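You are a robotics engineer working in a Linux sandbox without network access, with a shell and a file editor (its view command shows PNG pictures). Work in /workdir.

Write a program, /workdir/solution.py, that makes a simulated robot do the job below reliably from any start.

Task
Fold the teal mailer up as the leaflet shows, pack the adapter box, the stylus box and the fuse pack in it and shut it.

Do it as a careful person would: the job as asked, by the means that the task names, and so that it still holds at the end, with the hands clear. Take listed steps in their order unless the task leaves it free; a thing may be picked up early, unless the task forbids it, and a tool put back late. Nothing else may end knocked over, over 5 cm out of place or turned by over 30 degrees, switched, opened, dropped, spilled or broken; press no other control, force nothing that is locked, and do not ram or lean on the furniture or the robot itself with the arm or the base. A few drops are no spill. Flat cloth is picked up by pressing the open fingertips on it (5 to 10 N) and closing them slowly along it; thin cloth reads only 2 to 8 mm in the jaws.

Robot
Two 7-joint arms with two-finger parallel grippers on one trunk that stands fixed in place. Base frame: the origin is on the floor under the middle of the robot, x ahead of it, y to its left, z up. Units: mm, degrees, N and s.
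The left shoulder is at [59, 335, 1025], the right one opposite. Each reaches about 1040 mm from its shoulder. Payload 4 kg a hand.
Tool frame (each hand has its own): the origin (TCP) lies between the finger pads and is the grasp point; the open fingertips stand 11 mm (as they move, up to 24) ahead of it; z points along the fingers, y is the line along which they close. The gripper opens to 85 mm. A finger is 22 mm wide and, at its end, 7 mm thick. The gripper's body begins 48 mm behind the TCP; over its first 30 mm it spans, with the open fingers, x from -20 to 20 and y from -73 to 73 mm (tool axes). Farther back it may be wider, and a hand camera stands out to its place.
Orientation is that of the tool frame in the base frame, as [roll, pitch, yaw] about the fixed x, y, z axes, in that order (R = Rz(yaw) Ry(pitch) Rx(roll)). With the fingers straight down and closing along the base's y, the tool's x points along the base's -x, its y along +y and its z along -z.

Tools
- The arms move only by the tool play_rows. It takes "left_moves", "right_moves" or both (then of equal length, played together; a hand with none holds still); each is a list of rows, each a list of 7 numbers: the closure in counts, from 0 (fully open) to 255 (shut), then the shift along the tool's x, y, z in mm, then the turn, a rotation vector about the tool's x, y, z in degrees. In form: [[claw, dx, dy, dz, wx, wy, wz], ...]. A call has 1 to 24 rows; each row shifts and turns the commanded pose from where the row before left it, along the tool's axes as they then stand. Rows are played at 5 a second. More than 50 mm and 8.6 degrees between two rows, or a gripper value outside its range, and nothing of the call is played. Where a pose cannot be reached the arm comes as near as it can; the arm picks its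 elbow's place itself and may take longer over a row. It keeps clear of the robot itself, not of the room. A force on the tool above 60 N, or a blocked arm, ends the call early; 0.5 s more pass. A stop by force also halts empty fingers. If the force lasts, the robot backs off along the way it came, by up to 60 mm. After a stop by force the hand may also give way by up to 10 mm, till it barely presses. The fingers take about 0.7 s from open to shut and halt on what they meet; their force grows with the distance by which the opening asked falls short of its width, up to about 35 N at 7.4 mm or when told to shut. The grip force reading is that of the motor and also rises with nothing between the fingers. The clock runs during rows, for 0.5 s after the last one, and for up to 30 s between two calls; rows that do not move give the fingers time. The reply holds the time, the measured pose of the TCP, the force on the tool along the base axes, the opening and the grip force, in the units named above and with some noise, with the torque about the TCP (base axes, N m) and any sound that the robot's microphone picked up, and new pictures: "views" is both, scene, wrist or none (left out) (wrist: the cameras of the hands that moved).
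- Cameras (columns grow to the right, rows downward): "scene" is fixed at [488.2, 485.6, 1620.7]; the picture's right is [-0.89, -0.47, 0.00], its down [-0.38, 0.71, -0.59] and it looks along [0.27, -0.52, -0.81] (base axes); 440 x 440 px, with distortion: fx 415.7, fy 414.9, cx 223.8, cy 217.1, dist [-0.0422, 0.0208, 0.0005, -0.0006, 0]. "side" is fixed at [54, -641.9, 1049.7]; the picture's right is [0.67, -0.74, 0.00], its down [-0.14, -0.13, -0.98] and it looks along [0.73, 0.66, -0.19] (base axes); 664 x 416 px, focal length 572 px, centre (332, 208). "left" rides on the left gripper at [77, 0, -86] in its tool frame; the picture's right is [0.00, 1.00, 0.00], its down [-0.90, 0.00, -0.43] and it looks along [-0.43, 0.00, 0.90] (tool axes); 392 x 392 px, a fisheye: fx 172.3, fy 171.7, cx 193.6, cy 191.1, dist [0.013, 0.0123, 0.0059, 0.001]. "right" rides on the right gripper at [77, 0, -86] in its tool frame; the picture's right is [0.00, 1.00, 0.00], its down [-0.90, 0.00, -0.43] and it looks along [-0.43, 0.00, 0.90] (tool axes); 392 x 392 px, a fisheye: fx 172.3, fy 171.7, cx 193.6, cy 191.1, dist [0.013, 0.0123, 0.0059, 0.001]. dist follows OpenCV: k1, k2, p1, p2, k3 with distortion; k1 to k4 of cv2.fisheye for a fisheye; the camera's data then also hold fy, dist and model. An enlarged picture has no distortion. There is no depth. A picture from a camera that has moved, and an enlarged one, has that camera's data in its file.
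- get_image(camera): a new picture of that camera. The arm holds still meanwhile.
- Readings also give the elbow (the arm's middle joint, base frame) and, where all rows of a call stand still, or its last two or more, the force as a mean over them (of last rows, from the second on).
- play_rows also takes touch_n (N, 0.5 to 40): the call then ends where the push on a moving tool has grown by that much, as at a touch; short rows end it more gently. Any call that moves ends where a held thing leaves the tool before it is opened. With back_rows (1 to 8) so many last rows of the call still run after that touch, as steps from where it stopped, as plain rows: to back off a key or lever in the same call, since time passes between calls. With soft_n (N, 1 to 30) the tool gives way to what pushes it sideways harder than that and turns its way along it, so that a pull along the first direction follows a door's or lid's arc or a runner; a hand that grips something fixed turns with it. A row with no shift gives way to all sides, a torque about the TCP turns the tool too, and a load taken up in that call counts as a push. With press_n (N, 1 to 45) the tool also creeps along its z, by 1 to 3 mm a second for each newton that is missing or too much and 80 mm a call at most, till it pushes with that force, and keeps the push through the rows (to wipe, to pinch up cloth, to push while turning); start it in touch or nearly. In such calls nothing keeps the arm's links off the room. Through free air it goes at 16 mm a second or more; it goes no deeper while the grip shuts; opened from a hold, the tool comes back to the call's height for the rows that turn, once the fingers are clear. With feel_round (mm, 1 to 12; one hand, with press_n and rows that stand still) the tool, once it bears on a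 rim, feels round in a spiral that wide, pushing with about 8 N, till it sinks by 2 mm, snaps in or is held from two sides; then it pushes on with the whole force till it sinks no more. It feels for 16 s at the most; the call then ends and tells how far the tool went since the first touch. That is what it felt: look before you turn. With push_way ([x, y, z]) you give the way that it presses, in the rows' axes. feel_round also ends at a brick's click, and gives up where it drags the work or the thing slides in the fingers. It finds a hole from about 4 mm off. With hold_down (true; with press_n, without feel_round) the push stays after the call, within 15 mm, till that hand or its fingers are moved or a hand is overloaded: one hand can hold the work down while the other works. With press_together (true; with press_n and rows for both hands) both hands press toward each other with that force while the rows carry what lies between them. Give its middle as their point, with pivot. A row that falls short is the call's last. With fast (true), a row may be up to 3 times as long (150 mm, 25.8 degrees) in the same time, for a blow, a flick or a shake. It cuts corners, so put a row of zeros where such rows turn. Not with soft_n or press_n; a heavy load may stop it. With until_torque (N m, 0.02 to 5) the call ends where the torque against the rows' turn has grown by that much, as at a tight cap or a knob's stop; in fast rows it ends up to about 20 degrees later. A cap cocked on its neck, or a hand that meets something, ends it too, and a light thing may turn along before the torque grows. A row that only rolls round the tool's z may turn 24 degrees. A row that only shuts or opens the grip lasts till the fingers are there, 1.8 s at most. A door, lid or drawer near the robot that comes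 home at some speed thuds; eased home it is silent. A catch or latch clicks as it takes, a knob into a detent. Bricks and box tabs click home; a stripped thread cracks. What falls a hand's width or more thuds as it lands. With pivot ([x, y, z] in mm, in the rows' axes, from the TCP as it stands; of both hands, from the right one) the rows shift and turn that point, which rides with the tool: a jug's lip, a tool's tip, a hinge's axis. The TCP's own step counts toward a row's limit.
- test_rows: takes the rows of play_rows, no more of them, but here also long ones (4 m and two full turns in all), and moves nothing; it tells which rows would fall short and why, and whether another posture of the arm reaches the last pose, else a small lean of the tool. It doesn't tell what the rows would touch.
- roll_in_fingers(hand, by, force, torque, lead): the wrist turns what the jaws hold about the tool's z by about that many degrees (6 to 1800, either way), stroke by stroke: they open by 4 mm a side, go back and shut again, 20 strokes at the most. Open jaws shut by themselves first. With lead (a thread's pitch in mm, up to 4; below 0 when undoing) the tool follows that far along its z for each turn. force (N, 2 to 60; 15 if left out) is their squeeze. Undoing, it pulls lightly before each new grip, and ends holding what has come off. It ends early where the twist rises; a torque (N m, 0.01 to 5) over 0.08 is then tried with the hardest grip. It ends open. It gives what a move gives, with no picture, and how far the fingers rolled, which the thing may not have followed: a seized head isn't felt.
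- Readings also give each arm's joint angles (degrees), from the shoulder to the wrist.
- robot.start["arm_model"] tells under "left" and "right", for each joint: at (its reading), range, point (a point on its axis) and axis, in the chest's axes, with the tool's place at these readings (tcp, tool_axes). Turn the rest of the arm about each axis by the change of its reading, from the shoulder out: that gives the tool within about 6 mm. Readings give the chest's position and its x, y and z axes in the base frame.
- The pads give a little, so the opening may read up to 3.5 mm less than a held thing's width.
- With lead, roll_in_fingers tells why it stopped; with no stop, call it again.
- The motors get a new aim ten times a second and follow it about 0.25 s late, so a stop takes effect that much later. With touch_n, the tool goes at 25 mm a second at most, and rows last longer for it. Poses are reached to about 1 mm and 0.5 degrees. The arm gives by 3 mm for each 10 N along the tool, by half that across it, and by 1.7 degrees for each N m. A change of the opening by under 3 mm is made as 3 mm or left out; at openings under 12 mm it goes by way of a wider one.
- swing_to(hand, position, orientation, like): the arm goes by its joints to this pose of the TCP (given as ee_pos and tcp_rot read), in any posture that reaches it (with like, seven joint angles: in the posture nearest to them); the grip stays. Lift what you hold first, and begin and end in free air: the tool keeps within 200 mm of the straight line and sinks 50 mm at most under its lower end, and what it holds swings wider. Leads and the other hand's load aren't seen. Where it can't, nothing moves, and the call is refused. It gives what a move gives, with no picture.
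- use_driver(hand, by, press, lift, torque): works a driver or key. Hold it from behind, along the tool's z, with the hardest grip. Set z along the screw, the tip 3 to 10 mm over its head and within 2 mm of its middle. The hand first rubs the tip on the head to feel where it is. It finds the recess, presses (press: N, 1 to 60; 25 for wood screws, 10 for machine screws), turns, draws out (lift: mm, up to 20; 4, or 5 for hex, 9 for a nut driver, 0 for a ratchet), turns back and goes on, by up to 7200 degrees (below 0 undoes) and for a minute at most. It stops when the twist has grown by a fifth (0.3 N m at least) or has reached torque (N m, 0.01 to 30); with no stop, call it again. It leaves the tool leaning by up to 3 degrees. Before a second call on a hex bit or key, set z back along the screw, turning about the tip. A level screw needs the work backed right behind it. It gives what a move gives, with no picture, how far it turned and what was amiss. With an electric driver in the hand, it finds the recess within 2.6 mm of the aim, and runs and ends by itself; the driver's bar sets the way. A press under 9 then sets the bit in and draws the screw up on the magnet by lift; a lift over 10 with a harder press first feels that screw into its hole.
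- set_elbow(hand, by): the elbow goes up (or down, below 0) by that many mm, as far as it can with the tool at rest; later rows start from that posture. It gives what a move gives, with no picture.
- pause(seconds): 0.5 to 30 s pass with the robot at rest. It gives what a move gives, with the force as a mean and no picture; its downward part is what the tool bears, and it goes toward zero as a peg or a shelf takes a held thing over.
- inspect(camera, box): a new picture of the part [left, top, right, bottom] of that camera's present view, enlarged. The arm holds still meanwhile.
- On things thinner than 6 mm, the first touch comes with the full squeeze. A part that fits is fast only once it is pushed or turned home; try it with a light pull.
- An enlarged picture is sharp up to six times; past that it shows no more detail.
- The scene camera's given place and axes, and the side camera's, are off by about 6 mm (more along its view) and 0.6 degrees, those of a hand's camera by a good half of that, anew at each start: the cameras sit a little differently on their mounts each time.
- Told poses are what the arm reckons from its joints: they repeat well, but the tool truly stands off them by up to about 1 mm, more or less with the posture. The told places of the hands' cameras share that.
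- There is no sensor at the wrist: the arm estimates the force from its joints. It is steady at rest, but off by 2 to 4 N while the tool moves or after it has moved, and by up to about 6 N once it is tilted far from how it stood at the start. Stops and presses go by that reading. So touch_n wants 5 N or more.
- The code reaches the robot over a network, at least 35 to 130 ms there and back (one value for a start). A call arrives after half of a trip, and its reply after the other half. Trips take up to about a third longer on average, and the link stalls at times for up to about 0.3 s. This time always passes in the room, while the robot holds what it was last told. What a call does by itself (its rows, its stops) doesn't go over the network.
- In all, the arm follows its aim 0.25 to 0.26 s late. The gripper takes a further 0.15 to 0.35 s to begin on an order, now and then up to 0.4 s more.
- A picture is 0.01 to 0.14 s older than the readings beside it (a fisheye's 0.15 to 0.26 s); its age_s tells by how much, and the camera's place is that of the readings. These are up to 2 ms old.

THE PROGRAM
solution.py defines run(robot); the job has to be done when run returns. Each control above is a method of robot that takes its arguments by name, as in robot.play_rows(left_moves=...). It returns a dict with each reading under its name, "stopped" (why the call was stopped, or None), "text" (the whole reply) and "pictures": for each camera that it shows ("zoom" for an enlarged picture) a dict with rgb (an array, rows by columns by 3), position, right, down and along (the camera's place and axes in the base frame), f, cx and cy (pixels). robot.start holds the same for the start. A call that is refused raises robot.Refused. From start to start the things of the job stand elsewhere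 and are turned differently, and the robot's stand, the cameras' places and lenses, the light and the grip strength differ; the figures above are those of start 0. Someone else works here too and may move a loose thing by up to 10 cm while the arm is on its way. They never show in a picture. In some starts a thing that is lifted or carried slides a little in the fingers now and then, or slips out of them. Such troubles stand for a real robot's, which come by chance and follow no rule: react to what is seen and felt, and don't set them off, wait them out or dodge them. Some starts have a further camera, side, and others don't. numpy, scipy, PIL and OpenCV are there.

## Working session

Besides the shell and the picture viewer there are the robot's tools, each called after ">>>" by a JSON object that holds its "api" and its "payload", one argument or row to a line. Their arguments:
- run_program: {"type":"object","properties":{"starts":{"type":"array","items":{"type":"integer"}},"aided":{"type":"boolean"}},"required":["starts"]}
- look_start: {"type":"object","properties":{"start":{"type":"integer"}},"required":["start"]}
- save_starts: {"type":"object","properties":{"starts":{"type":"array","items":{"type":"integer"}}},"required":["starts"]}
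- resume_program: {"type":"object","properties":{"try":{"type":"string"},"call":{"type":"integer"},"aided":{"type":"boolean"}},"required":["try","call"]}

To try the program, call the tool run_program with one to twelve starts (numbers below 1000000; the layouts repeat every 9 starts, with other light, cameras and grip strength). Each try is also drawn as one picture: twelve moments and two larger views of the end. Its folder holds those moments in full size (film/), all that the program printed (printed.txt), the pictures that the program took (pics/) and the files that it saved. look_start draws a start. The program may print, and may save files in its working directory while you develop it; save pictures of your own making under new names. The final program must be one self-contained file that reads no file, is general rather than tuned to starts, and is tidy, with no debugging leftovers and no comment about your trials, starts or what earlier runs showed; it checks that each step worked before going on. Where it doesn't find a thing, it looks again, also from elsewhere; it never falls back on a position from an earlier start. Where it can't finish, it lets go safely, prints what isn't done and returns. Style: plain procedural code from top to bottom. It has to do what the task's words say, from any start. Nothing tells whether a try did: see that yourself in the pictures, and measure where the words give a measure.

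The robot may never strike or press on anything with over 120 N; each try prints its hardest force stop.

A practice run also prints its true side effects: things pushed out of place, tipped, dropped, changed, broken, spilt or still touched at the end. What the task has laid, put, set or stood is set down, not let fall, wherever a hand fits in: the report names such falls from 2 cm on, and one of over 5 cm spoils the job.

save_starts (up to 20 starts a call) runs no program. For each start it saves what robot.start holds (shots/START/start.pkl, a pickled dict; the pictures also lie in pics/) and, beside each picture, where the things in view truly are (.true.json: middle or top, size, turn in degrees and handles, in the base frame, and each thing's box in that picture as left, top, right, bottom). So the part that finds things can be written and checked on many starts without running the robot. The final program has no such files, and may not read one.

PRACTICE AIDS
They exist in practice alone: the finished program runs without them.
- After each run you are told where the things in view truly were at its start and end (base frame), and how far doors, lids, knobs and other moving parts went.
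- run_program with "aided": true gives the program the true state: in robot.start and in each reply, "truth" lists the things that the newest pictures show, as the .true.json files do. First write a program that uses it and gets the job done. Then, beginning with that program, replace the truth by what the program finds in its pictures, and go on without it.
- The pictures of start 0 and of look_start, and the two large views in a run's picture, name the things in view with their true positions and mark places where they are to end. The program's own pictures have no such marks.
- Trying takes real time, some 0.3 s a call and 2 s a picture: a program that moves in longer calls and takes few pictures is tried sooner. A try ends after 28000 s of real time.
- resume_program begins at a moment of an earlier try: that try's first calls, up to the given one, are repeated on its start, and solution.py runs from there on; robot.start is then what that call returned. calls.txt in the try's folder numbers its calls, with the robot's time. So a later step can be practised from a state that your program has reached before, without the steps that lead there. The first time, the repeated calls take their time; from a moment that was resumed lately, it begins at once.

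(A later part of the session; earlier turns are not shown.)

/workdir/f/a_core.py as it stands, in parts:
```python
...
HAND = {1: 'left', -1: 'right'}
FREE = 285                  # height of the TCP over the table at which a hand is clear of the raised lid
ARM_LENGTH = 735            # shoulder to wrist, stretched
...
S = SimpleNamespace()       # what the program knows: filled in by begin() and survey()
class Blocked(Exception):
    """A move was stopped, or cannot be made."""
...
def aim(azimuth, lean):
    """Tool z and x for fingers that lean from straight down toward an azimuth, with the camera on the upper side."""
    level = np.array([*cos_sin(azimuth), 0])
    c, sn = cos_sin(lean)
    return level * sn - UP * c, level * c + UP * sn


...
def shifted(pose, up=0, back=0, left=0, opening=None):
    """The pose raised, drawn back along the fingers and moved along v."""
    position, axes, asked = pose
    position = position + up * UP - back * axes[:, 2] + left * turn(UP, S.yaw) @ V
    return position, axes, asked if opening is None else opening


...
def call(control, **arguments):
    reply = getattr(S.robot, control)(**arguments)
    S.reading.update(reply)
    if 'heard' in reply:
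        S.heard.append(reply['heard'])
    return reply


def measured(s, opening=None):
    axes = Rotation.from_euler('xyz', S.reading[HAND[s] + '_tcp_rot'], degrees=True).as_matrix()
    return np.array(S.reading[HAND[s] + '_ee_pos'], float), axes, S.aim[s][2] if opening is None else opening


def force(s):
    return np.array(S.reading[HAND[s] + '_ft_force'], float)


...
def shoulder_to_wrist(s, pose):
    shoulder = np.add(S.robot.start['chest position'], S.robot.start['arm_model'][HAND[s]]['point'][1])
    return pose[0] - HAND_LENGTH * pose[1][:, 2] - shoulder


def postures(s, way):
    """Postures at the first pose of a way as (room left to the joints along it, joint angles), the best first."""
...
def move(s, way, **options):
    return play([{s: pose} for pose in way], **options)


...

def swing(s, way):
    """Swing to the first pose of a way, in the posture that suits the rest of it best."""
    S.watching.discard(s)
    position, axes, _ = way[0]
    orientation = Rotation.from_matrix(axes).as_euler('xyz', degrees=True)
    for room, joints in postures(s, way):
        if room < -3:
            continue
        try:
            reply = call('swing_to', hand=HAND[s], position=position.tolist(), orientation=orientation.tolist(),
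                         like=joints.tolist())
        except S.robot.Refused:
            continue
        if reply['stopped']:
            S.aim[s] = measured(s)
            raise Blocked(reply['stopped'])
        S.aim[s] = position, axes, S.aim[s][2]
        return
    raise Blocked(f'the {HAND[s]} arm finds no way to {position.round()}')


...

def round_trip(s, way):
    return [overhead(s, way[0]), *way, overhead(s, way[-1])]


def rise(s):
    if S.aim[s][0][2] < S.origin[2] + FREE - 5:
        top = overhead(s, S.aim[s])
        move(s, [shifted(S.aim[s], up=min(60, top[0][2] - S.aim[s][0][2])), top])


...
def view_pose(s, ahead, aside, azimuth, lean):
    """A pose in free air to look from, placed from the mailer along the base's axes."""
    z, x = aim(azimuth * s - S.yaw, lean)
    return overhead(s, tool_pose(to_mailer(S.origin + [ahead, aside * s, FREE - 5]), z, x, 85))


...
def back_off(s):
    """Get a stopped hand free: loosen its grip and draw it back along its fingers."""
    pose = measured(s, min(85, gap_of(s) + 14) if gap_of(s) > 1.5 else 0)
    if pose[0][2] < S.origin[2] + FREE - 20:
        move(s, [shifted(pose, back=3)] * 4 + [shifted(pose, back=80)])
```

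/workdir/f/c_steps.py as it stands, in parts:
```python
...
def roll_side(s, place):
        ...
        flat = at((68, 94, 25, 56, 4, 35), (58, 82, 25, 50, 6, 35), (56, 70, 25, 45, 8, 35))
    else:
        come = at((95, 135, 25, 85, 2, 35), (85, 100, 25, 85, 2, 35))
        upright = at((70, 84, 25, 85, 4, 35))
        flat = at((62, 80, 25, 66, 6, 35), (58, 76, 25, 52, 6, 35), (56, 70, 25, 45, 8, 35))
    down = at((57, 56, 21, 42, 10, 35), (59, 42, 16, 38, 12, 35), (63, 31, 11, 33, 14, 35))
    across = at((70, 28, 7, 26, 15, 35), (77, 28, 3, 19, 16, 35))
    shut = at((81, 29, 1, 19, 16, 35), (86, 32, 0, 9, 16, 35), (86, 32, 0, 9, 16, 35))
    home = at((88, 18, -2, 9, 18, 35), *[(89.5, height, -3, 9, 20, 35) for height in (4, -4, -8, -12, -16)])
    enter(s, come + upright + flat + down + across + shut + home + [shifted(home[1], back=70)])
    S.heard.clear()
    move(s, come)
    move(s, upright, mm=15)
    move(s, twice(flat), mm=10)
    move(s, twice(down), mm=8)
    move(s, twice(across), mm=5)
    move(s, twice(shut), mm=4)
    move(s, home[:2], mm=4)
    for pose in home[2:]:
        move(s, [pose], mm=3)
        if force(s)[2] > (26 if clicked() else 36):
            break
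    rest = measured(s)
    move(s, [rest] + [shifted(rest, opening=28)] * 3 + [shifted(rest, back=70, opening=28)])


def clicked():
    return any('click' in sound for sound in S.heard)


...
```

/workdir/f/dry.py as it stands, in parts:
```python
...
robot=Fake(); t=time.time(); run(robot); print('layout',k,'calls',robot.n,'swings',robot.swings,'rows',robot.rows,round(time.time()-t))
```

```bash
cd /workdir; ls runs | tail -12; grep -n "=== pack the fuse" -A70 runs/065_start25/log.txt | cut -c1-220 | head -90
```

```text
064_start16
064_start17
064_start9
065_start18
065_start19
065_start20
065_start21
065_start23
065_start24
065_start25
065_start26
065_start31
412:=== pack the fuse pack (call 316)
413-#317 821s swing put_in:1524 r 69,-301,285 F -1,-1,-1 w85 | 
414-#318 823s play_ pick_up:1398 r 159,-299,113 F 0,-1,0 w85 | 
415-#319 823s inspe see_item:900 | 
416-   item fuse pack pic 64 at 161,-297,0 -62 score 1.84 col 1.00 err [ 3.1  1.6 -0.3] -0.4 tilt 0
417-#320 825s play_ pick_up:1406 r 162,-300,48 F 1,1,0 w58 | 
418-#321 826s play_ pick_up:1407 r 162,-300,30 F -1,-3,0 w58 | 
419-#322 828s play_ pick_up:1412 r 162,-300,31 F -2,-3,0 w40 | 
420-#323 830s play_ pick_up:1417 r 162,-300,55 F 1,-1,-2 w29 STOP row 2 (right hand): the held thing left the tool; the commanded  | 
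421-PRINT Stopped while trying to pack the fuse pack: stopped in row 2 (right hand): the held thing left the tool; the commanded pose is now the measured one
422-#324 832s play_ back_off:335 r 167,-308,135 F 1,0,-2 w43 | 
423-#325 833s play_ rise:298 r 166,-308,158 F -3,1,-1 w43 TIGHT -5,75,-3,2,-3,106,-60 <right hand out of reach, approached as far as the arm can=row 1 (row 1: joint 4 at its end (1 is at the shoulder); short by 7.0 mm an
424-PRINT Stopped while backing off: right hand out of reach, approached as far as the arm can
425-#326 835s play_ back_off:335 r 165,-309,167 F -2,-1,-1 w57 TIGHT -5,74,0,2,-6,107,-60 <right hand out of reach, approached as far as the arm can=row 5 (row 5: joint 4 at its end (1 is at the shoulder); short by 33.0 
426-PRINT Stopped while backing off: right hand out of reach, approached as far as the arm can
427-#327 838s play_ back_off:335 r 164,-310,174 F 0,-1,0 w72 TIGHT -5,74,1,2,-7,107,-60 <right hand out of reach, approached as far as the arm can=row 5 (row 5: joint 4 at its end (1 is at the shoulder); short by 33.0 mm
428-PRINT Stopped while backing off: right hand out of reach, approached as far as the arm can
429-#328 840s play_ back_off:335 r 162,-311,184 F -2,0,0 w85 TIGHT -5,73,1,2,-7,108,-60 <right hand out of reach, approached as far as the arm can=row 5 (row 5: joint 4 at its end (1 is at the shoulder); short by 33.0 mm
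430-PRINT Stopped while backing off: right hand out of reach, approached as far as the arm can
431-#329 842s play_ back_off:335 r 162,-312,192 F 0,2,0 w85 TIGHT -5,72,2,2,-9,108,-60 <right hand out of reach, approached as far as the arm can=row 5 (row 5: joint 4 at its end (1 is at the shoulder); short by 33.0 mm 
432-PRINT Stopped while backing off: right hand out of reach, approached as far as the arm can
433-#330 845s play_ back_off:335 r 161,-313,201 F -2,-1,0 w85 TIGHT -5,72,3,2,-9,109,-60 <right hand out of reach, approached as far as the arm can=row 5 (row 5: joint 4 at its end (1 is at the shoulder); short by 33.0 m
434-PRINT Stopped while backing off: right hand out of reach, approached as far as the arm can
435-#331 846s play_ rise:298 r 159,-313,209 F 1,-1,1 w85 TIGHT -5,71,4,2,-10,109,-60 <right hand out of reach, approached as far as the arm can=row 1 (row 1: joint 4 at its end (1 is at the shoulder); short by 22.0 mm an
436-PRINT Gave up at: right hand out of reach, approached as far as the arm can.  Not done: pack the fuse pack, shut the mailer.
437-#332 848s play_ back_off:335 r 158,-314,216 F -2,-2,0 w85 TIGHT -5,70,4,2,-10,109,-60 <right hand out of reach, approached as far as the arm can=row 5 (row 5: joint 4 at its end (1 is at the shoulder); short by 34.0 
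438-PRINT Stopped while backing off: right hand out of reach, approached as far as the arm can
439-#333 851s play_ back_off:335 r 157,-315,223 F 1,-1,-1 w85 TIGHT -5,70,5,2,-11,110,-60 <right hand out of reach, approached as far as the arm can=row 5 (row 5: joint 4 at its end (1 is at the shoulder); short by 35.0 
440-PRINT Stopped while backing off: right hand out of reach, approached as far as the arm can
441-#334 853s play_ back_off:335 r 156,-315,229 F -1,1,0 w85 TIGHT -5,69,7,2,-13,110,-60 <right hand out of reach, approached as far as the arm can=row 5 (row 5: joint 4 at its end (1 is at the shoulder); short by 35.0 m
442-PRINT Stopped while backing off: right hand out of reach, approached as far as the arm can
443-#335 855s play_ back_off:335 r 155,-315,235 F -1,-1,1 w85 TIGHT -5,68,8,2,-14,110,-60 <right hand out of reach, approached as far as the arm can=row 5 (row 5: joint 4 at its end (1 is at the shoulder); short by 35.0 
444-PRINT Stopped while backing off: right hand out of reach, approached as far as the arm can
445-#336 858s play_ back_off:335 r 154,-316,240 F 0,2,0 w85 TIGHT -5,68,9,2,-15,111,-60 <right hand out of reach, approached as far as the arm can=row 5 (row 5: joint 4 at its end (1 is at the shoulder); short by 35.0 mm
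446-PRINT Stopped while backing off: right hand out of reach, approached as far as the arm can
447-#337 860s play_ back_off:335 r 153,-316,246 F 0,-1,-1 w85 TIGHT -5,67,9,2,-15,110,-60 <right hand out of reach, approached as far as the arm can=row 5 (row 5: joint 4 at its end (1 is at the shoulder); short by 36.0 
448-PRINT Stopped while backing off: right hand out of reach, approached as far as the arm can
449-   end at [597.2 -40.4 739.7] -1.4 err [1.2 0.6] 0.6 tilt 0 | rfe=89 row=90 rwt=88(93) riw=92(86) fw=89 rbe=89 bw=89 lfe=90 low=90 liw=100(86) lwt=79(93) lbe=90 llw=-4
```

```bash
cd /workdir; grep -n "REFUSED" -B2 -A2 runs/065_start*/log.txt | cut -c1-260; grep -n "roll_side" runs/065_start20/log.txt | cut -c1-200
```

```text
runs/065_start18/log.txt-102-#75 176s play_ lift_lid:1166 r 53,-215,144 F 1,4,-2 w35 | rlw=28 bw=32
runs/065_start18/log.txt-103-#76 178s play_ rise:298 r 53,-215,286 F 2,2,-3 w35 | lid=1
runs/065_start18/log.txt:104:#77 REFUSED swing_to ['watch:321', 'watch_all:817'] it found no way there; nothing moved
runs/065_start18/log.txt:105:#78 REFUSED swing_to ['watch:321', 'watch_all:817'] it found no way there; nothing moved
runs/065_start18/log.txt-106-#79 184s swing watch:321 r -8,-191,290 F 1,2,-3 w35 | 
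runs/065_start18/log.txt-107-#80 185s play_ watch:323 r -7,-191,289 F 1,1,-1 w85 | 
--
runs/065_start31/log.txt-355-   item adapter box pic 55 at 8,52,3 -3 score 1.95 col 1.00 err [ 0.2 -1.  -0.2] -0.1 tilt 0
runs/065_start31/log.txt-356-=== pack the stylus box (call 269)
runs/065_start31/log.txt:357:#270 REFUSED swing_to ['relocate:1459', 'fetch:1517'] it found no way there; nothing moved
runs/065_start31/log.txt-358-#271 712s swing relocate:1459 l 126,216,285 F -1,-1,0 w85 | 
runs/065_start31/log.txt-359-#272 714s play_ pick_up:1398 l 186,213,110 F 0,0,0 w85 | 
250:#184 494s swing roll_side:1291 r 1,-259,285 F 1,1,3 w85 | 
251:#185 496s play_ roll_side:1293 r 0,-226,27 F 1,-1,0 w0 | riw=27
252:#186 500s play_ roll_side:1294 r 2,-121,113 F 1,-1,1 w58 | row=68 rwt=15 riw=52
253:#187 502s play_ roll_side:1295 r 5,-87,83 F 1,-2,3 w44 | row=88 riw=79
254:#188 505s play_ roll_side:1296 r 10,-85,54 F 1,-1,2 w32 | rwt=12 riw=133
255:#189 507s play_ roll_side:1297 r 11,-87,54 F -3,3,-1 w20 | rwt=31
256:#190 508s play_ roll_side:1298 r 12,-89,59 F -1,1,-1 w15 STOP row 3 (right hand): the held thing left the tool; the commanded  | rwt=37
257:#191 510s play_ roll_side:1298 r 12,-90,59 F 1,1,-2 w13 | rwt=45 riw=127
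258:#192 512s play_ roll_side:1299 r 15,-91,37 F 1,2,2 w10 STOP row 8 (right hand): the held thing left the tool; the commanded  | rwt=59 riw=120
259:#193 513s play_ roll_side:1299 r 15,-91,36 F -3,1,10 w10 | 
260:#194 514s play_ roll_side:1301 r 15,-91,35 F -5,4,23 w11 | rwt=77 riw=103
261:#195 515s play_ roll_side:1301 r 15,-91,33 F -5,2,28 w11 <heard=click> | fw=88 rwt=89 riw=92
262:#196 518s play_ roll_side:1305 r -24,-88,90 F -1,-1,-1 w28 | 
308:#229 601s swing roll_side:1291 l 0,259,285 F 2,1,1 w85 | 
309:#230 603s play_ roll_side:1293 l 0,226,26 F 1,-1,2 w0 | 
310:#231 606s play_ roll_side:1294 l 1,121,112 F 0,1,4 w59 | liw=44 lwt=19 low=70
311:#232 609s play_ roll_side:1295 l 5,86,83 F 1,1,4 w45 | liw=76 low=86
312:#233 611s play_ roll_side:1296 l 10,83,53 F 1,-1,3 w33 | liw=129 lwt=17 low=89
313:#234 613s play_ roll_side:1297 l 10,85,53 F 1,-4,2 w22 | liw=135 lwt=24
314:#235 614s play_ roll_side:1298 l 11,90,57 F 1,-1,-4 w13 | liw=128 lwt=44
315:#236 617s play_ roll_side:1299 l 18,91,38 F 0,-1,10 w10 | liw=121 lwt=58
316:#237 618s play_ roll_side:1301 l 18,91,36 F -2,0,22 w10 | liw=115 lwt=64
317:#238 619s play_ roll_side:1301 l 18,91,34 F -4,0,25 w11 | liw=100 lwt=80
318:#239 620s play_ roll_side:1301 l 18,91,34 F -6,1,32 w11 <heard=click> | liw=94 lwt=86
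319:#240 622s play_ roll_side:1305 l -22,89,91 F 1,1,1 w28 | 
```

```bash
cd /workdir; for f in runs/065_start*/log.txt; do echo $f; grep "roll_side:130[15]" $f | cut -c1-140 | sed 's/play_ roll_side//' | awk '{printf "   %s\n",$0}' | cut -d' ' -f6- ; done | head -130
```

```text
runs/065_start18/log.txt
:1301 l 17,90,35 F -2,0,19 w15 | lwt=69 liw=109
:1301 l 17,90,36 F -1,1,3 w10 STOP row 1 (left hand): the held thing left the tool; the commanded p | lwt=65 liw=11
:1301 l 17,90,33 F -8,1,25 w10 <heard=click> | lwt=90 liw=90 bw=88
:1301 l 17,90,33 F -8,1,30 w10 | lwt=94 liw=87
:1305 l -24,87,89 F 0,0,-1 w28 | 
:1301 r 18,-92,36 F -3,-1,15 w10 | riw=116 rwt=64
:1301 r 18,-92,35 F -5,-2,20 w11 | riw=111 rwt=69
:1301 r 18,-92,34 F -8,-3,26 w11 | riw=105 rwt=74
:1301 r 18,-92,33 F -9,-4,32 w10 <heard=click> | riw=98 rwt=82
:1305 r -22,-90,91 F 2,2,-2 w28 | 
runs/065_start19/log.txt
:1301 l 14,90,33 F -6,-1,21 w11 <heard=click> | liw=98 lwt=82
:1301 l 15,90,33 F -8,-1,26 w11 | liw=91 lwt=89 bw=88
:1301 l 15,90,32 F -11,1,34 w11 | liw=87 lwt=94
:1305 l -26,86,90 F -2,0,-2 w28 | 
:1301 r 17,-92,35 F -5,-3,21 w10 | rwt=67 riw=113
:1301 r 17,-92,35 F -6,-3,25 w10 | rwt=72 riw=108
:1301 r 17,-92,34 F -7,-4,30 w11 <heard=click> | rwt=80 riw=101
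:1305 r -23,-88,91 F 1,1,0 w28 | 
runs/065_start20/log.txt
:1301 r 15,-91,35 F -5,4,23 w11 | rwt=77 riw=103
:1301 r 15,-91,33 F -5,2,28 w11 <heard=click> | fw=88 rwt=89 riw=92
:1305 r -24,-88,90 F -1,-1,-1 w28 | 
:1301 l 18,91,36 F -2,0,22 w10 | liw=115 lwt=64
:1301 l 18,91,34 F -4,0,25 w11 | liw=100 lwt=80
:1301 l 18,91,34 F -6,1,32 w11 <heard=click> | liw=94 lwt=86
:1305 l -22,89,91 F 1,1,1 w28 | 
runs/065_start21/log.txt
:1301 r 18,-91,36 F -1,1,17 w10 | riw=116 rwt=63
:1301 r 18,-91,35 F -2,0,20 w11 | riw=104 rwt=76
:1301 r 18,-91,34 F -4,-1,26 w11 <heard=click> | riw=100 rwt=81 bw=87
:1301 r 18,-91,33 F -5,-1,31 w11 | riw=93 rwt=87
:1305 r -23,-88,91 F 1,1,0 w28 | 
:1301 l 14,90,36 F -6,-5,23 w11 | lwt=60
:1301 l 15,90,35 F -7,-5,28 w11 | liw=110 lwt=70
:1301 l 15,90,33 F -8,-5,33 w11 | liw=101 lwt=80
:1301 l 15,90,33 F -10,-4,38 w11 <heard=click> | liw=96 lwt=85
:1305 l -26,86,91 F 1,-3,-1 w28 | liw=94
runs/065_start23/log.txt
:1301 r 16,-91,34 F -1,0,17 w11 <heard=click> | rwt=81 riw=100 fw=88 bw=88
:1301 r 16,-91,33 F -3,-1,23 w11 | rwt=89 riw=92
:1301 r 17,-92,33 F -5,-2,29 w11 | rwt=91 riw=90
:1305 r -24,-90,89 F 0,0,-2 w28 | 
:1301 l 18,91,36 F -5,-2,18 w10 | liw=119 lwt=61
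:1301 l 17,91,35 F -7,-1,23 w11 | liw=105 lwt=75
:1301 l 17,91,34 F -9,0,28 w11 <heard=click> | liw=100 lwt=81
:1305 l -22,88,91 F -2,0,-1 w28 | 
runs/065_start24/log.txt
:1301 r 19,-91,37 F -5,-1,16 w10 | 
:1301 r 19,-91,36 F -6,-1,22 w11 | rwt=64 riw=115
:1301 r 19,-91,36 F -8,-2,28 w11 | rwt=68 riw=112
:1301 r 20,-91,35 F -10,-3,33 w11 | rwt=73 riw=107
:1305 r -22,-89,93 F 0,-1,0 w28 | row=82 rwt=37 riw=73
:1301 r 17,-91,35 F -7,1,16 w11 | rwt=74 riw=106
:1301 r 17,-91,34 F -8,1,22 w11 <heard=click> | rwt=82 fw=88 riw=98 bw=88
:1301 r 17,-91,33 F -9,0,27 w11 | rwt=89 riw=92
:1305 r -22,-88,90 F -1,0,0 w28 | 
:1301 l 16,90,35 F -1,-2,18 w10 | liw=116 lwt=64
:1301 l 16,90,34 F -2,-1,21 w11 | liw=100 lwt=80
:1301 l 17,90,33 F -4,0,26 w11 <heard=click> | liw=94 lwt=86
:1305 l -23,89,91 F 3,-2,2 w28 | 
runs/065_start25/log.txt
:1301 r 14,-91,34 F -9,-1,22 w11 <heard=click> | rwt=83 riw=97 bw=87
:1301 r 14,-92,33 F -11,-2,28 w11 | rwt=90 riw=90
:1305 r -26,-89,90 F -2,-1,0 w28 | 
:1301 l 18,91,36 F -3,-3,18 w10 | liw=118 lwt=62
:1301 l 18,91,35 F -3,-3,22 w11 | liw=112 lwt=68
:1301 l 18,91,35 F -5,-2,28 w11 | liw=105 lwt=75
:1301 l 18,91,34 F -6,-1,33 w11 <heard=click> | liw=100 lwt=80
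:1305 l -22,90,91 F 2,-2,1 w28 | 
runs/065_start26/log.txt
:1301 r 16,-91,34 F -6,1,19 w11 | riw=108 rwt=72
:1301 r 16,-91,33 F -7,1,25 w11 <heard=click> | riw=99 rwt=82
:1301 r 16,-91,33 F -7,0,28 w11 | riw=92 rwt=88
:1305 r -25,-89,90 F 2,-2,-1 w28 | 
:1301 l 17,91,36 F -3,0,20 w10 | lwt=64 liw=116
:1301 l 17,91,35 F -4,0,23 w11 | lwt=76 liw=105
:1301 l 17,91,34 F -5,0,29 w11 <heard=click> | lwt=81 liw=100
:1305 l -23,89,91 F 3,0,0 w28 | 
runs/065_start31/log.txt
:1301 l 19,91,36 F -5,1,18 w10 | 
:1301 l 20,91,35 F -6,2,23 w11 | liw=110 lwt=70
:1301 l 20,91,34 F -8,4,30 w11 | liw=103 lwt=78
:1301 l 20,91,34 F -8,5,34 w10 <heard=click> | fw=88 liw=99 lwt=81 bw=88
:1305 l -21,89,91 F 0,1,0 w28 | 
:1301 r 17,-89,37 F -2,0,19 w10 | riw=117 rwt=62
:1301 r 18,-89,35 F -3,1,24 w10 | riw=107 rwt=74
:1301 r 18,-89,34 F -5,1,29 w11 <heard=click> | riw=94 rwt=86
:1305 r -23,-86,91 F 2,-1,1 w28 | 
```

```bash
cd /workdir; for f in runs/063_start*/log.txt; do echo $f; grep "roll_side" $f | cut -c1-140 | sed 's/play_ roll_side//' | cut -d' ' -f3- | awk -F'F ' '{split($2,a,","); split(a[3],b," "); if (b[1]>8) print}' ; done | head -90
```

```text
runs/063_start0/log.txt
:779 l 16,91,35 F -6,-2,17 w11 | lwt=79 liw=101
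:779 l 16,91,34 F -9,-1,22 w11 <heard=click> | lwt=89 liw=91 bw=88
:779 l 16,91,33 F -10,0,27 w11 | lwt=92 liw=88
:779 l 16,91,33 F -12,0,34 w11 | lwt=95 liw=86
:777 r 17,-90,37 F -3,-2,9 w12 | riw=123 rwt=54
:779 r 17,-91,36 F -7,-2,22 w12 | riw=120 rwt=58
:779 r 17,-91,35 F -7,-2,26 w12 | riw=113 rwt=65
:779 r 17,-91,34 F -10,-3,32 w12 | riw=109 rwt=69
:779 r 17,-90,34 F -11,-4,37 w12 | 
:777 r 15,-90,36 F -3,2,12 w12 | riw=115 rwt=65
:779 r 15,-90,33 F -6,1,20 w11 <heard=click> | riw=93 rwt=88
:779 r 15,-90,32 F -7,0,25 w11 | riw=88 rwt=92
:779 r 15,-89,32 F -9,-1,30 w11 | riw=86 rwt=94
:779 r 15,-89,32 F -12,-2,37 w11 | 
runs/063_start4/log.txt
:777 l 15,90,37 F -4,-4,12 w12 | liw=121 lwt=56
:779 l 15,90,36 F -7,-2,23 w13 | liw=110 lwt=68
:779 l 15,90,35 F -9,-1,30 w12 | 
:779 l 16,90,35 F -14,4,40 w12 | liw=110 lwt=69
:779 l 16,90,35 F -17,5,47 w12 | 
:777 l 14,91,35 F -4,-5,10 w12 | liw=106 lwt=74
:779 l 14,91,33 F -8,-2,21 w11 <heard=click> | liw=90 lwt=91 bw=88
:779 l 14,91,33 F -9,-2,27 w11 | liw=86 lwt=95
:779 l 14,91,33 F -11,-1,32 w11 | 
:779 l 14,90,32 F -13,0,38 w11 | 
:779 r 17,-91,36 F -3,2,18 w13 | 
:779 r 17,-91,36 F -6,1,24 w13 | rwt=58 riw=119
:779 r 17,-91,35 F -8,0,29 w13 | rwt=63 riw=115
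:779 r 17,-91,35 F -10,-1,36 w14 | rwt=70 riw=108
:779 r 14,-90,33 F -4,2,16 w11 <heard=click> | rwt=89 riw=91
:779 r 14,-90,32 F -5,1,22 w11 | rwt=93 riw=87
:779 r 14,-90,32 F -7,0,27 w11 | 
:779 r 14,-89,32 F -10,-1,34 w11 | 
runs/063_start6/log.txt
:777 r 18,-91,37 F -1,1,9 w12 | 
:779 r 19,-92,36 F -2,-2,18 w12 | rwt=65 riw=114
:779 r 19,-91,35 F -4,-3,24 w12 | rwt=72 riw=107
:779 r 19,-91,33 F -7,-4,32 w12 | rwt=93 riw=87
:779 r 19,-91,33 F -10,-5,39 w12 | 
:777 l 17,91,38 F -3,0,10 w12 | liw=122 lwt=55
:779 l 17,91,36 F -5,1,20 w12 | liw=118 lwt=61
:779 l 17,91,36 F -7,2,25 w12 | liw=111 lwt=68
:779 l 17,91,35 F -9,3,31 w12 | 
:779 l 18,90,35 F -10,4,38 w12 | liw=109 lwt=70
:779 l 14,90,33 F -4,0,16 w11 <heard=click> | liw=95 lwt=86
:779 l 14,89,33 F -5,2,21 w11 | liw=89 lwt=92
:779 l 15,89,33 F -6,2,27 w11 | liw=86 lwt=95
:779 l 15,89,32 F -9,3,32 w11 | 
```

```bash
cd /workdir; cp f/a_core.py /tmp/a_core_ctx10.py; cp f/c_steps.py /tmp/c_steps_ctx10.py; cp f/b_see.py /tmp/b_see_ctx10.py
python3 - <<'E'
import re
p='/workdir/f/a_core.py'; s=open(p).read()
old=s[s.index('def swing(s, way):'):s.index('def round_trip')]
new='''def swing_directly(s, way):
    """Swing to the first pose of a way, in the posture that suits the rest of it best.  Tells whether the arm could."""
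    position, axes, _ = way[0]
    orientation = Rotation.from_matrix(axes).as_euler('xyz', degrees=True)
    for room, joints in postures(s, way):
        if room < -3:
            continue
        try:
            reply = call('swing_to', hand=HAND[s], position=position.tolist(), orientation=orientation.tolist(),
                         like=joints.tolist())
        except S.robot.Refused:
            continue
        if reply['stopped']:
            S.aim[s] = measured(s)
            raise Blocked(reply['stopped'])
        S.aim[s] = position, axes, S.aim[s][2]
        return True
    return False


def swing(s, way):
    """Swing to the first pose of a way, by a detour if need be."""
    S.watching.discard(s)
    if not (swing_directly(s, way) or swing_directly(s, [view_pose(s, -120, 330, 0, 0)]) and swing_directly(s, way)):
        raise Blocked(f'the {HAND[s]} arm finds no way to {way[0][0].round()}')


def within_reach(s, pose, spare):
    """The pose drawn toward the robot until the arm has `spare` mm of reach left."""
    position = pose[0].copy()
    while np.linalg.norm(shoulder_to_wrist(s, (position, pose[1]))) > ARM_LENGTH - spare and position[0] > 400:
        position[0] -= 10
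    return position, pose[1], pose[2]


def overhead(s, pose):
    """A pose in free air over the given one."""
    return within_reach(s, shifted(pose, up=max(0, S.origin[2] + FREE - pose[0][2])), 45)


'''
s=s.replace(old,new)
s=s.replace("move(s, [shifted(S.aim[s], up=min(60, top[0][2] - S.aim[s][0][2])), top])","move(s, [within_reach(s, shifted(S.aim[s], up=min(60, top[0][2] - S.aim[s][0][2])), 10), top])")
s=s.replace("move(s, [shifted(pose, back=3)] * 4 + [shifted(pose, back=80)])","move(s, [shifted(pose, back=3)] * 4 + [within_reach(s, shifted(pose, back=80), 10)])")
open(p,'w').write(s)
p='/workdir/f/c_steps.py'; s=open(p).read()
s=s.replace("for height in (4, -4, -8, -12, -16)])","for height in (4, *range(-4, -25, -4))])")
s=s.replace('''    for pose in home[2:]:
        move(s, [pose], mm=3)
        if force(s)[2] > (26 if clicked() else 36):
            break
''','''    firm = 40
    for pose in home[2:]:
        move(s, [pose], mm=3)
        if force(s)[2] > firm:
            break
        if clicked():                       # a little more seats the tabs fully
            firm = min(firm, force(s)[2] + 7)
''')
open(p,'w').write(s)
E
for k in 0 1 2 3 4 5 6 7 8; do python3 f/dry.py $k 2>&1 | tail -12 | grep -v "pick\|squared"; done
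```

```text
relocate stylus box [842. 252. 740.] -> [591. 258. 740.]
relocate fuse pack [ 822. -365.  740.] -> [ 591. -172.  740.]
The mailer is folded, packed and shut.
layout 0 calls 353 swings 72 rows 1534 17
relocate stylus box [863. 269. 740.] -> [569. 298. 740.]
The mailer is folded, packed and shut.
layout 1 calls 338 swings 70 rows 1494 14
The mailer is folded, packed and shut.
layout 2 calls 325 swings 68 rows 1460 15
relocate stylus box [813. 240. 740.] -> [570. 186. 740.]
relocate fuse pack [ 864. -249.  740.] -> [ 570. -244.  740.]
The mailer is folded, packed and shut.
layout 3 calls 351 swings 72 rows 1519 17
relocate stylus box [774. 272. 740.] -> [570. 272. 740.]
The mailer is folded, packed and shut.
layout 4 calls 338 swings 70 rows 1495 18
relocate stylus box [803. 189. 740.] -> [570. 170. 740.]
relocate fuse pack [ 849. -390.  740.] -> [ 570. -260.  740.]
The mailer is folded, packed and shut.
layout 5 calls 353 swings 72 rows 1539 20
relocate adapter box [566. 211. 740.] -> [566. 247. 740.]
relocate fuse pack [ 823. -344.  740.] -> [ 570. -303.  740.]
The mailer is folded, packed and shut.
layout 6 calls 355 swings 76 rows 1544 17
The mailer is folded, packed and shut.
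layout 7 calls 326 swings 68 rows 1451 14
relocate adapter box [748. 164. 740.] -> [784. 200. 740.]
relocate adapter box [784. 200. 740.] -> [570. 184. 740.]
The mailer is folded, packed and shut.
layout 8 calls 353 swings 76 rows 1528 20
```

```bash
cd /workdir; for k in 18 21 23 24; do echo "--- $k"; grep -n "^   item\|=== pack\|=== move\|PRINT\|pick_up:141[2-7]" runs/065_start$k/log.txt | awk '/=== pack the adapter/{p=1} p' | cut -c1-150; done
```

```text
--- 18
326:=== pack the adapter box (call 247)
330:   item adapter box pic 47 at 136,265,0 85 score 1.89 col 1.00 err [ 2.4  0.8 -0.5] 0.2 tilt 0
333:#253 654s play_ pick_up:1412 l 136,267,26 F 1,0,0 w38 | 
334:#254 656s play_ pick_up:1414 l 136,268,82 F 0,0,-2 w64 | 
343:   item adapter box pic 50 at 164,238,0 11 score 0.90 col 0.00 err [102.2   8.4  -0.5] -76.0 tilt 0
345:   item adapter box pic 51 at 157,272,0 89 score 1.02 col 0.00 err [95.4 42.2 -0.5] 2.4 tilt 0
349:   item adapter box pic 54 at 63,231,0 87 score 1.95 col 1.00 err [ 2.  -0.4 -0.5] -0.2 tilt 0
353:   item adapter box pic 55 at 64,231,0 87 score 1.90 col 1.00 err [ 2.6 -0.2 -0.5] -0.2 tilt 0
356:#270 691s play_ pick_up:1412 l 64,233,26 F 0,0,1 w46 | 
357:#271 692s play_ pick_up:1417 l 64,233,49 F 0,0,-2 w46 | 
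379:   item adapter box pic 59 at 4,55,3 1 score 1.81 col 1.00 err [ 0.9  0.3 -0.5] -0.2 tilt 0
380:=== pack the stylus box (call 288)
384:   item stylus box pic 60 at 233,199,0 72 score 1.82 col 1.00 err [ 2.6  1.  -0.5] 0.1 tilt 0
387:#294 736s play_ pick_up:1412 l 229,201,24 F 1,1,1 w59 | 
388:#295 738s play_ pick_up:1417 l 228,201,48 F 0,-1,-2 w59 | 
401:   item stylus box pic 63 at -6,216,0 90 score 1.99 col 0.95 err [ 1.5  0.6 -0.5] -0.3 tilt 0
405:   item stylus box pic 64 at -5,213,0 90 score 1.81 col 0.36 err [ 2.1 -1.8 -0.5] -0.6 tilt 0
408:#311 770s play_ pick_up:1412 l -5,216,25 F 1,0,0 w43 | 
409:#312 771s play_ pick_up:1417 l -5,216,50 F 0,0,-1 w43 | 
431:   item stylus box pic 68 at 3,-51,3 2 score 2.33 col 0.94 err [ 0.   1.8 -0.5] -0.4 tilt 0
432:=== pack the fuse pack (call 329)
436:   item fuse pack pic 69 at 199,-419,0 64 score 1.94 col 1.00 err [-1.4 -1.4 -0.5] 0.3 tilt 0
439:#335 822s play_ pick_up:1412 r 195,-418,24 F 1,1,0 w56 | 
440:#336 823s play_ pick_up:1417 r 195,-417,49 F 1,0,-2 w56 | 
453:   item fuse pack pic 72 at -4,-213,0 90 score 1.97 col 1.00 err [-1.3  2.  -0.5] -0.1 tilt 0
457:   item fuse pack pic 73 at -6,-217,0 90 score 1.94 col 1.00 err [-3.3 -1.2 -0.5] -0.3 tilt 0
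460:#352 858s play_ pick_up:1412 r -6,-219,30 F 2,1,0 w40 | 
461:#353 859s play_ pick_up:1417 r -7,-219,54 F 0,0,-3 w40 | 
481:   item fuse pack pic 77 at 4,0,3 0 score 2.42 col 1.00 err [-0.   1.1 -0.5] 0.1 tilt 0
591:PRINT The mailer is folded, packed and shut.
--- 21
326:=== pack the adapter box (call 247)
330:   item adapter box pic 47 at 108,273,0 -88 score 1.76 col 0.94 err [-2.  -3.2 -0.7] 0.1 tilt 0
333:#253 659s play_ pick_up:1412 l 107,275,26 F 1,-2,1 w38 | 
334:#254 662s play_ pick_up:1414 l 108,275,83 F 2,-2,1 w65 | 
343:   item adapter box pic 50 at 133,243,0 -58 score 0.59 col 0.00 err [100.4 -66.2  -0.7] 24.1 tilt 0
345:   item adapter box pic 51 at 100,248,0 -89 score 1.05 col 0.00 err [ 67.  -60.4  -0.7] -6.6 tilt 0
349:   item adapter box pic 54 at 33,307,0 -82 score 1.78 col 1.00 err [ 1.4 -1.  -0.7] -0.3 tilt 0
353:   item adapter box pic 55 at 30,305,0 -82 score 1.75 col 0.85 err [-1.4 -2.6 -0.7] -0.3 tilt 0
356:#270 696s play_ pick_up:1412 l 30,308,26 F 1,-2,3 w46 | 
357:#271 697s play_ pick_up:1417 l 31,307,50 F 2,-1,0 w46 | 
379:   item adapter box pic 59 at 3,53,3 1 score 1.87 col 0.91 err [ 1.1  0.2 -0.7] 0.4 tilt 0
380:=== pack the stylus box (call 288)
384:   item stylus box pic 60 at 213,272,0 85 score 1.79 col 1.00 err [-0.8  0.4 -0.7] -0.6 tilt 0
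387:#294 743s play_ pick_up:1412 l 209,272,24 F 3,-1,2 w59 | 
388:#295 744s play_ pick_up:1417 l 208,272,48 F 1,-2,-1 w59 | 
401:   item stylus box pic 63 at -2,215,0 90 score 1.88 col 0.98 err [ 1.8 -1.  -0.7] -0.1 tilt 0
405:   item stylus box pic 64 at -4,211,0 89 score 1.73 col 0.10 err [-0.6 -4.6 -0.7] -0.6 tilt 0
408:#311 778s play_ pick_up:1412 l -4,214,26 F 2,-3,1 w43 | 
409:#312 779s play_ pick_up:1417 l -4,213,50 F 1,-2,0 w43 | 
431:   item stylus box pic 68 at 0,-53,3 -1 score 2.09 col 0.96 err [ 0.3  0.1 -0.7] -0.0 tilt 0
432:=== pack the fuse pack (call 329)
436:   item fuse pack pic 69 at 272,-214,0 -77 score 1.85 col 0.99 err [-0.8  3.2 -0.7] 0.0 tilt 0
439:#335 824s play_ pick_up:1412 r 264,-215,25 F 1,0,3 w56 | 
440:#336 825s play_ pick_up:1417 r 263,-216,49 F 0,0,1 w56 | 
453:   item fuse pack pic 72 at -4,-214,0 -90 score 1.84 col 1.00 err [ 0.3  1.8 -0.7] 0.3 tilt 0
457:   item fuse pack pic 73 at -3,-212,0 -90 score 1.81 col 1.00 err [ 1.3  3.2 -0.7] 0.6 tilt 0
460:#352 860s play_ pick_up:1412 r -3,-215,31 F 1,-1,2 w40 | 
461:#353 861s play_ pick_up:1417 r -3,-215,54 F -1,1,0 w40 | 
481:   item fuse pack pic 77 at 0,-1,3 -1 score 2.13 col 0.39 err [ 1.  -0.7 -0.7] 0.4 tilt 0
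590:PRINT The mailer is folded, packed and shut.
--- 23
330:=== pack the adapter box (call 248)
334:   item adapter box pic 53 at 123,248,0 85 score 1.86 col 1.00 err [-0.5 -0.8 -0.8] 0.0 tilt 0
337:#254 644s play_ pick_up:1412 l 123,251,25 F -1,0,-1 w46 | 
338:#255 645s play_ pick_up:1417 l 123,251,50 F 0,1,-2 w46 | 
360:   item adapter box pic 57 at 2,53,3 1 score 1.87 col 0.99 err [ 0.1 -0.2 -0.8] 0.0 tilt 0
361:=== pack the stylus box (call 272)
365:   item stylus box pic 58 at 212,242,0 60 score 1.87 col 0.99 err [ 2.5 -0.4 -0.8] 0.3 tilt 0
368:#278 690s play_ pick_up:1412 l 207,244,24 F -2,1,-1 w59 | 
369:#279 691s play_ pick_up:1417 l 207,244,48 F -2,1,-1 w59 | 
382:   item stylus box pic 61 at -6,215,0 90 score 1.97 col 0.71 err [ 0.4 -0.4 -0.8] -0.1 tilt 0
386:   item stylus box pic 62 at -5,212,0 90 score 1.83 col 0.27 err [ 1.  -2.8 -0.8] -0.1 tilt 0
389:#295 725s play_ pick_up:1412 l -5,215,26 F -1,1,-1 w44 | 
390:#296 726s play_ pick_up:1417 l -6,215,50 F -2,1,-2 w44 | 
412:   item stylus box pic 66 at -1,-51,3 -1 score 2.16 col 0.98 err [-1.1  1.9 -0.8] 0.2 tilt 0
413:=== pack the fuse pack (call 313)
417:   item fuse pack pic 67 at 266,-334,0 -76 score 1.77 col 1.00 err [ 0.1  2.  -0.8] -0.6 tilt 0
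420:#319 769s play_ pick_up:1412 r 262,-335,25 F -1,-2,0 w56 | 
421:#320 770s play_ pick_up:1417 r 261,-335,49 F 0,0,-2 w56 | 
434:   item fuse pack pic 70 at -5,-213,0 90 score 1.88 col 1.00 err [-0.6  1.8 -0.8] -0.1 tilt 0
438:   item fuse pack pic 71 at -5,-211,0 -90 score 1.86 col 1.00 err [-0.8  3.8 -0.8] 0.3 tilt 0
441:#336 805s play_ pick_up:1412 r -5,-214,30 F 0,1,0 w32 | 
442:#337 807s play_ pick_up:1414 r -5,-214,85 F 0,0,-2 w58 | 
451:   item fuse pack pic 74 at 0,-245,0 -90 score 0.38 col 0.01 err [-2.4 57.  -0.8] -0.9 tilt 0
453:   item fuse pack pic 75 at -1,-239,0 -15 score 0.41 col 0.00 err [-3.8 62.2 -0.8] 74.2 tilt 0
457:   item fuse pack pic 78 at 2,-300,0 -89 score 1.83 col 0.48 err [-1.3  1.6 -0.8] 0.0 tilt 0
461:   item fuse pack pic 79 at 2,-297,0 -89 score 1.87 col 1.00 err [-1.1  4.4 -0.8] 0.0 tilt 0
464:#353 840s play_ pick_up:1412 r 2,-300,30 F 1,0,0 w40 | 
465:#354 842s play_ pick_up:1417 r 2,-300,54 F -1,1,0 w40 | 
485:   item fuse pack pic 83 at -1,1,3 0 score 2.28 col 1.00 err [-0.3  1.4 -0.8] -0.1 tilt 0
595:PRINT The mailer is folded, packed and shut.
--- 24
371:=== pack the adapter box (call 287)
375:   item adapter box pic 55 at -30,336,0 -89 score 1.91 col 1.00 err [ 1.1  1.8 -0.6] -0.4 tilt 0
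378:#293 767s play_ pick_up:1412 l -30,338,25 F 3,0,1 w46 | 
379:#294 768s play_ pick_up:1417 l -30,338,49 F 1,-1,-1 w46 | 
381:PRINT Stopped while trying to pack the adapter box: stopped in row 24 (left hand): the held thing left the tool; the commanded pose is now the mea
391:   item adapter box pic 58 at -39,303,0 -64 score 0.56 col 0.17 err [-24.3  50.6  -0.6] -3.7 tilt 0
393:   item adapter box pic 59 at -37,301,0 -67 score 0.56 col 0.25 err [-21.9  48.6  -0.6] -6.9 tilt 0
397:   item adapter box pic 62 at -12,252,0 -60 score 2.00 col 1.00 err [ 1.3 -1.  -0.6] 0.2 tilt 0
401:   item adapter box pic 63 at -13,253,0 -60 score 1.83 col 0.80 err [ 0.7  0.  -0.6] 0.2 tilt 0
404:#312 802s play_ pick_up:1412 l -14,255,25 F 2,-1,0 w46 | 
405:#313 803s play_ pick_up:1417 l -14,255,50 F 2,0,0 w46 | 
427:   item adapter box pic 67 at 6,53,3 1 score 1.86 col 1.00 err [ 0.6 -0.4 -0.6] 0.0 tilt 0
428:=== pack the stylus box (call 330)
432:   item stylus box pic 68 at 67,268,0 -77 score 1.51 col 0.08 err [-0.9  2.2 -0.6] -0.4 tilt 0
435:#336 852s play_ pick_up:1412 l 67,270,26 F 2,-1,-1 w43 | 
436:#337 853s play_ pick_up:1417 l 68,270,50 F 2,0,-2 w43 | 
458:   item stylus box pic 72 at 5,-53,3 1 score 2.03 col 0.96 err [-1.   0.1 -0.6] 0.0 tilt 0
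459:=== pack the fuse pack (call 354)
463:   item fuse pack pic 73 at 235,-240,0 43 score 1.95 col 0.99 err [-1.1 -1.4 -0.6] -0.4 tilt 0
466:#360 900s play_ pick_up:1412 r 230,-236,25 F 1,-2,0 w56 | 
467:#361 901s play_ pick_up:1417 r 230,-236,48 F -1,-2,0 w56 | 
480:   item fuse pack pic 76 at -7,-215,0 89 score 1.95 col 1.00 err [-0.9  0.7 -0.6] -0.2 tilt 0
484:   item fuse pack pic 77 at -8,-216,0 89 score 1.95 col 0.99 err [-1.5  0.1 -0.6] -0.2 tilt 0
487:#377 935s play_ pick_up:1412 r -8,-218,30 F -1,-1,-2 w40 | 
488:#378 936s play_ pick_up:1417 r -8,-218,54 F -1,-1,0 w40 | 
508:   item fuse pack pic 81 at 3,-1,3 1 score 2.13 col 0.37 err [ 0.2 -0.4 -0.6] 0.3 tilt 0
618:PRINT The mailer is folded, packed and shut.
```

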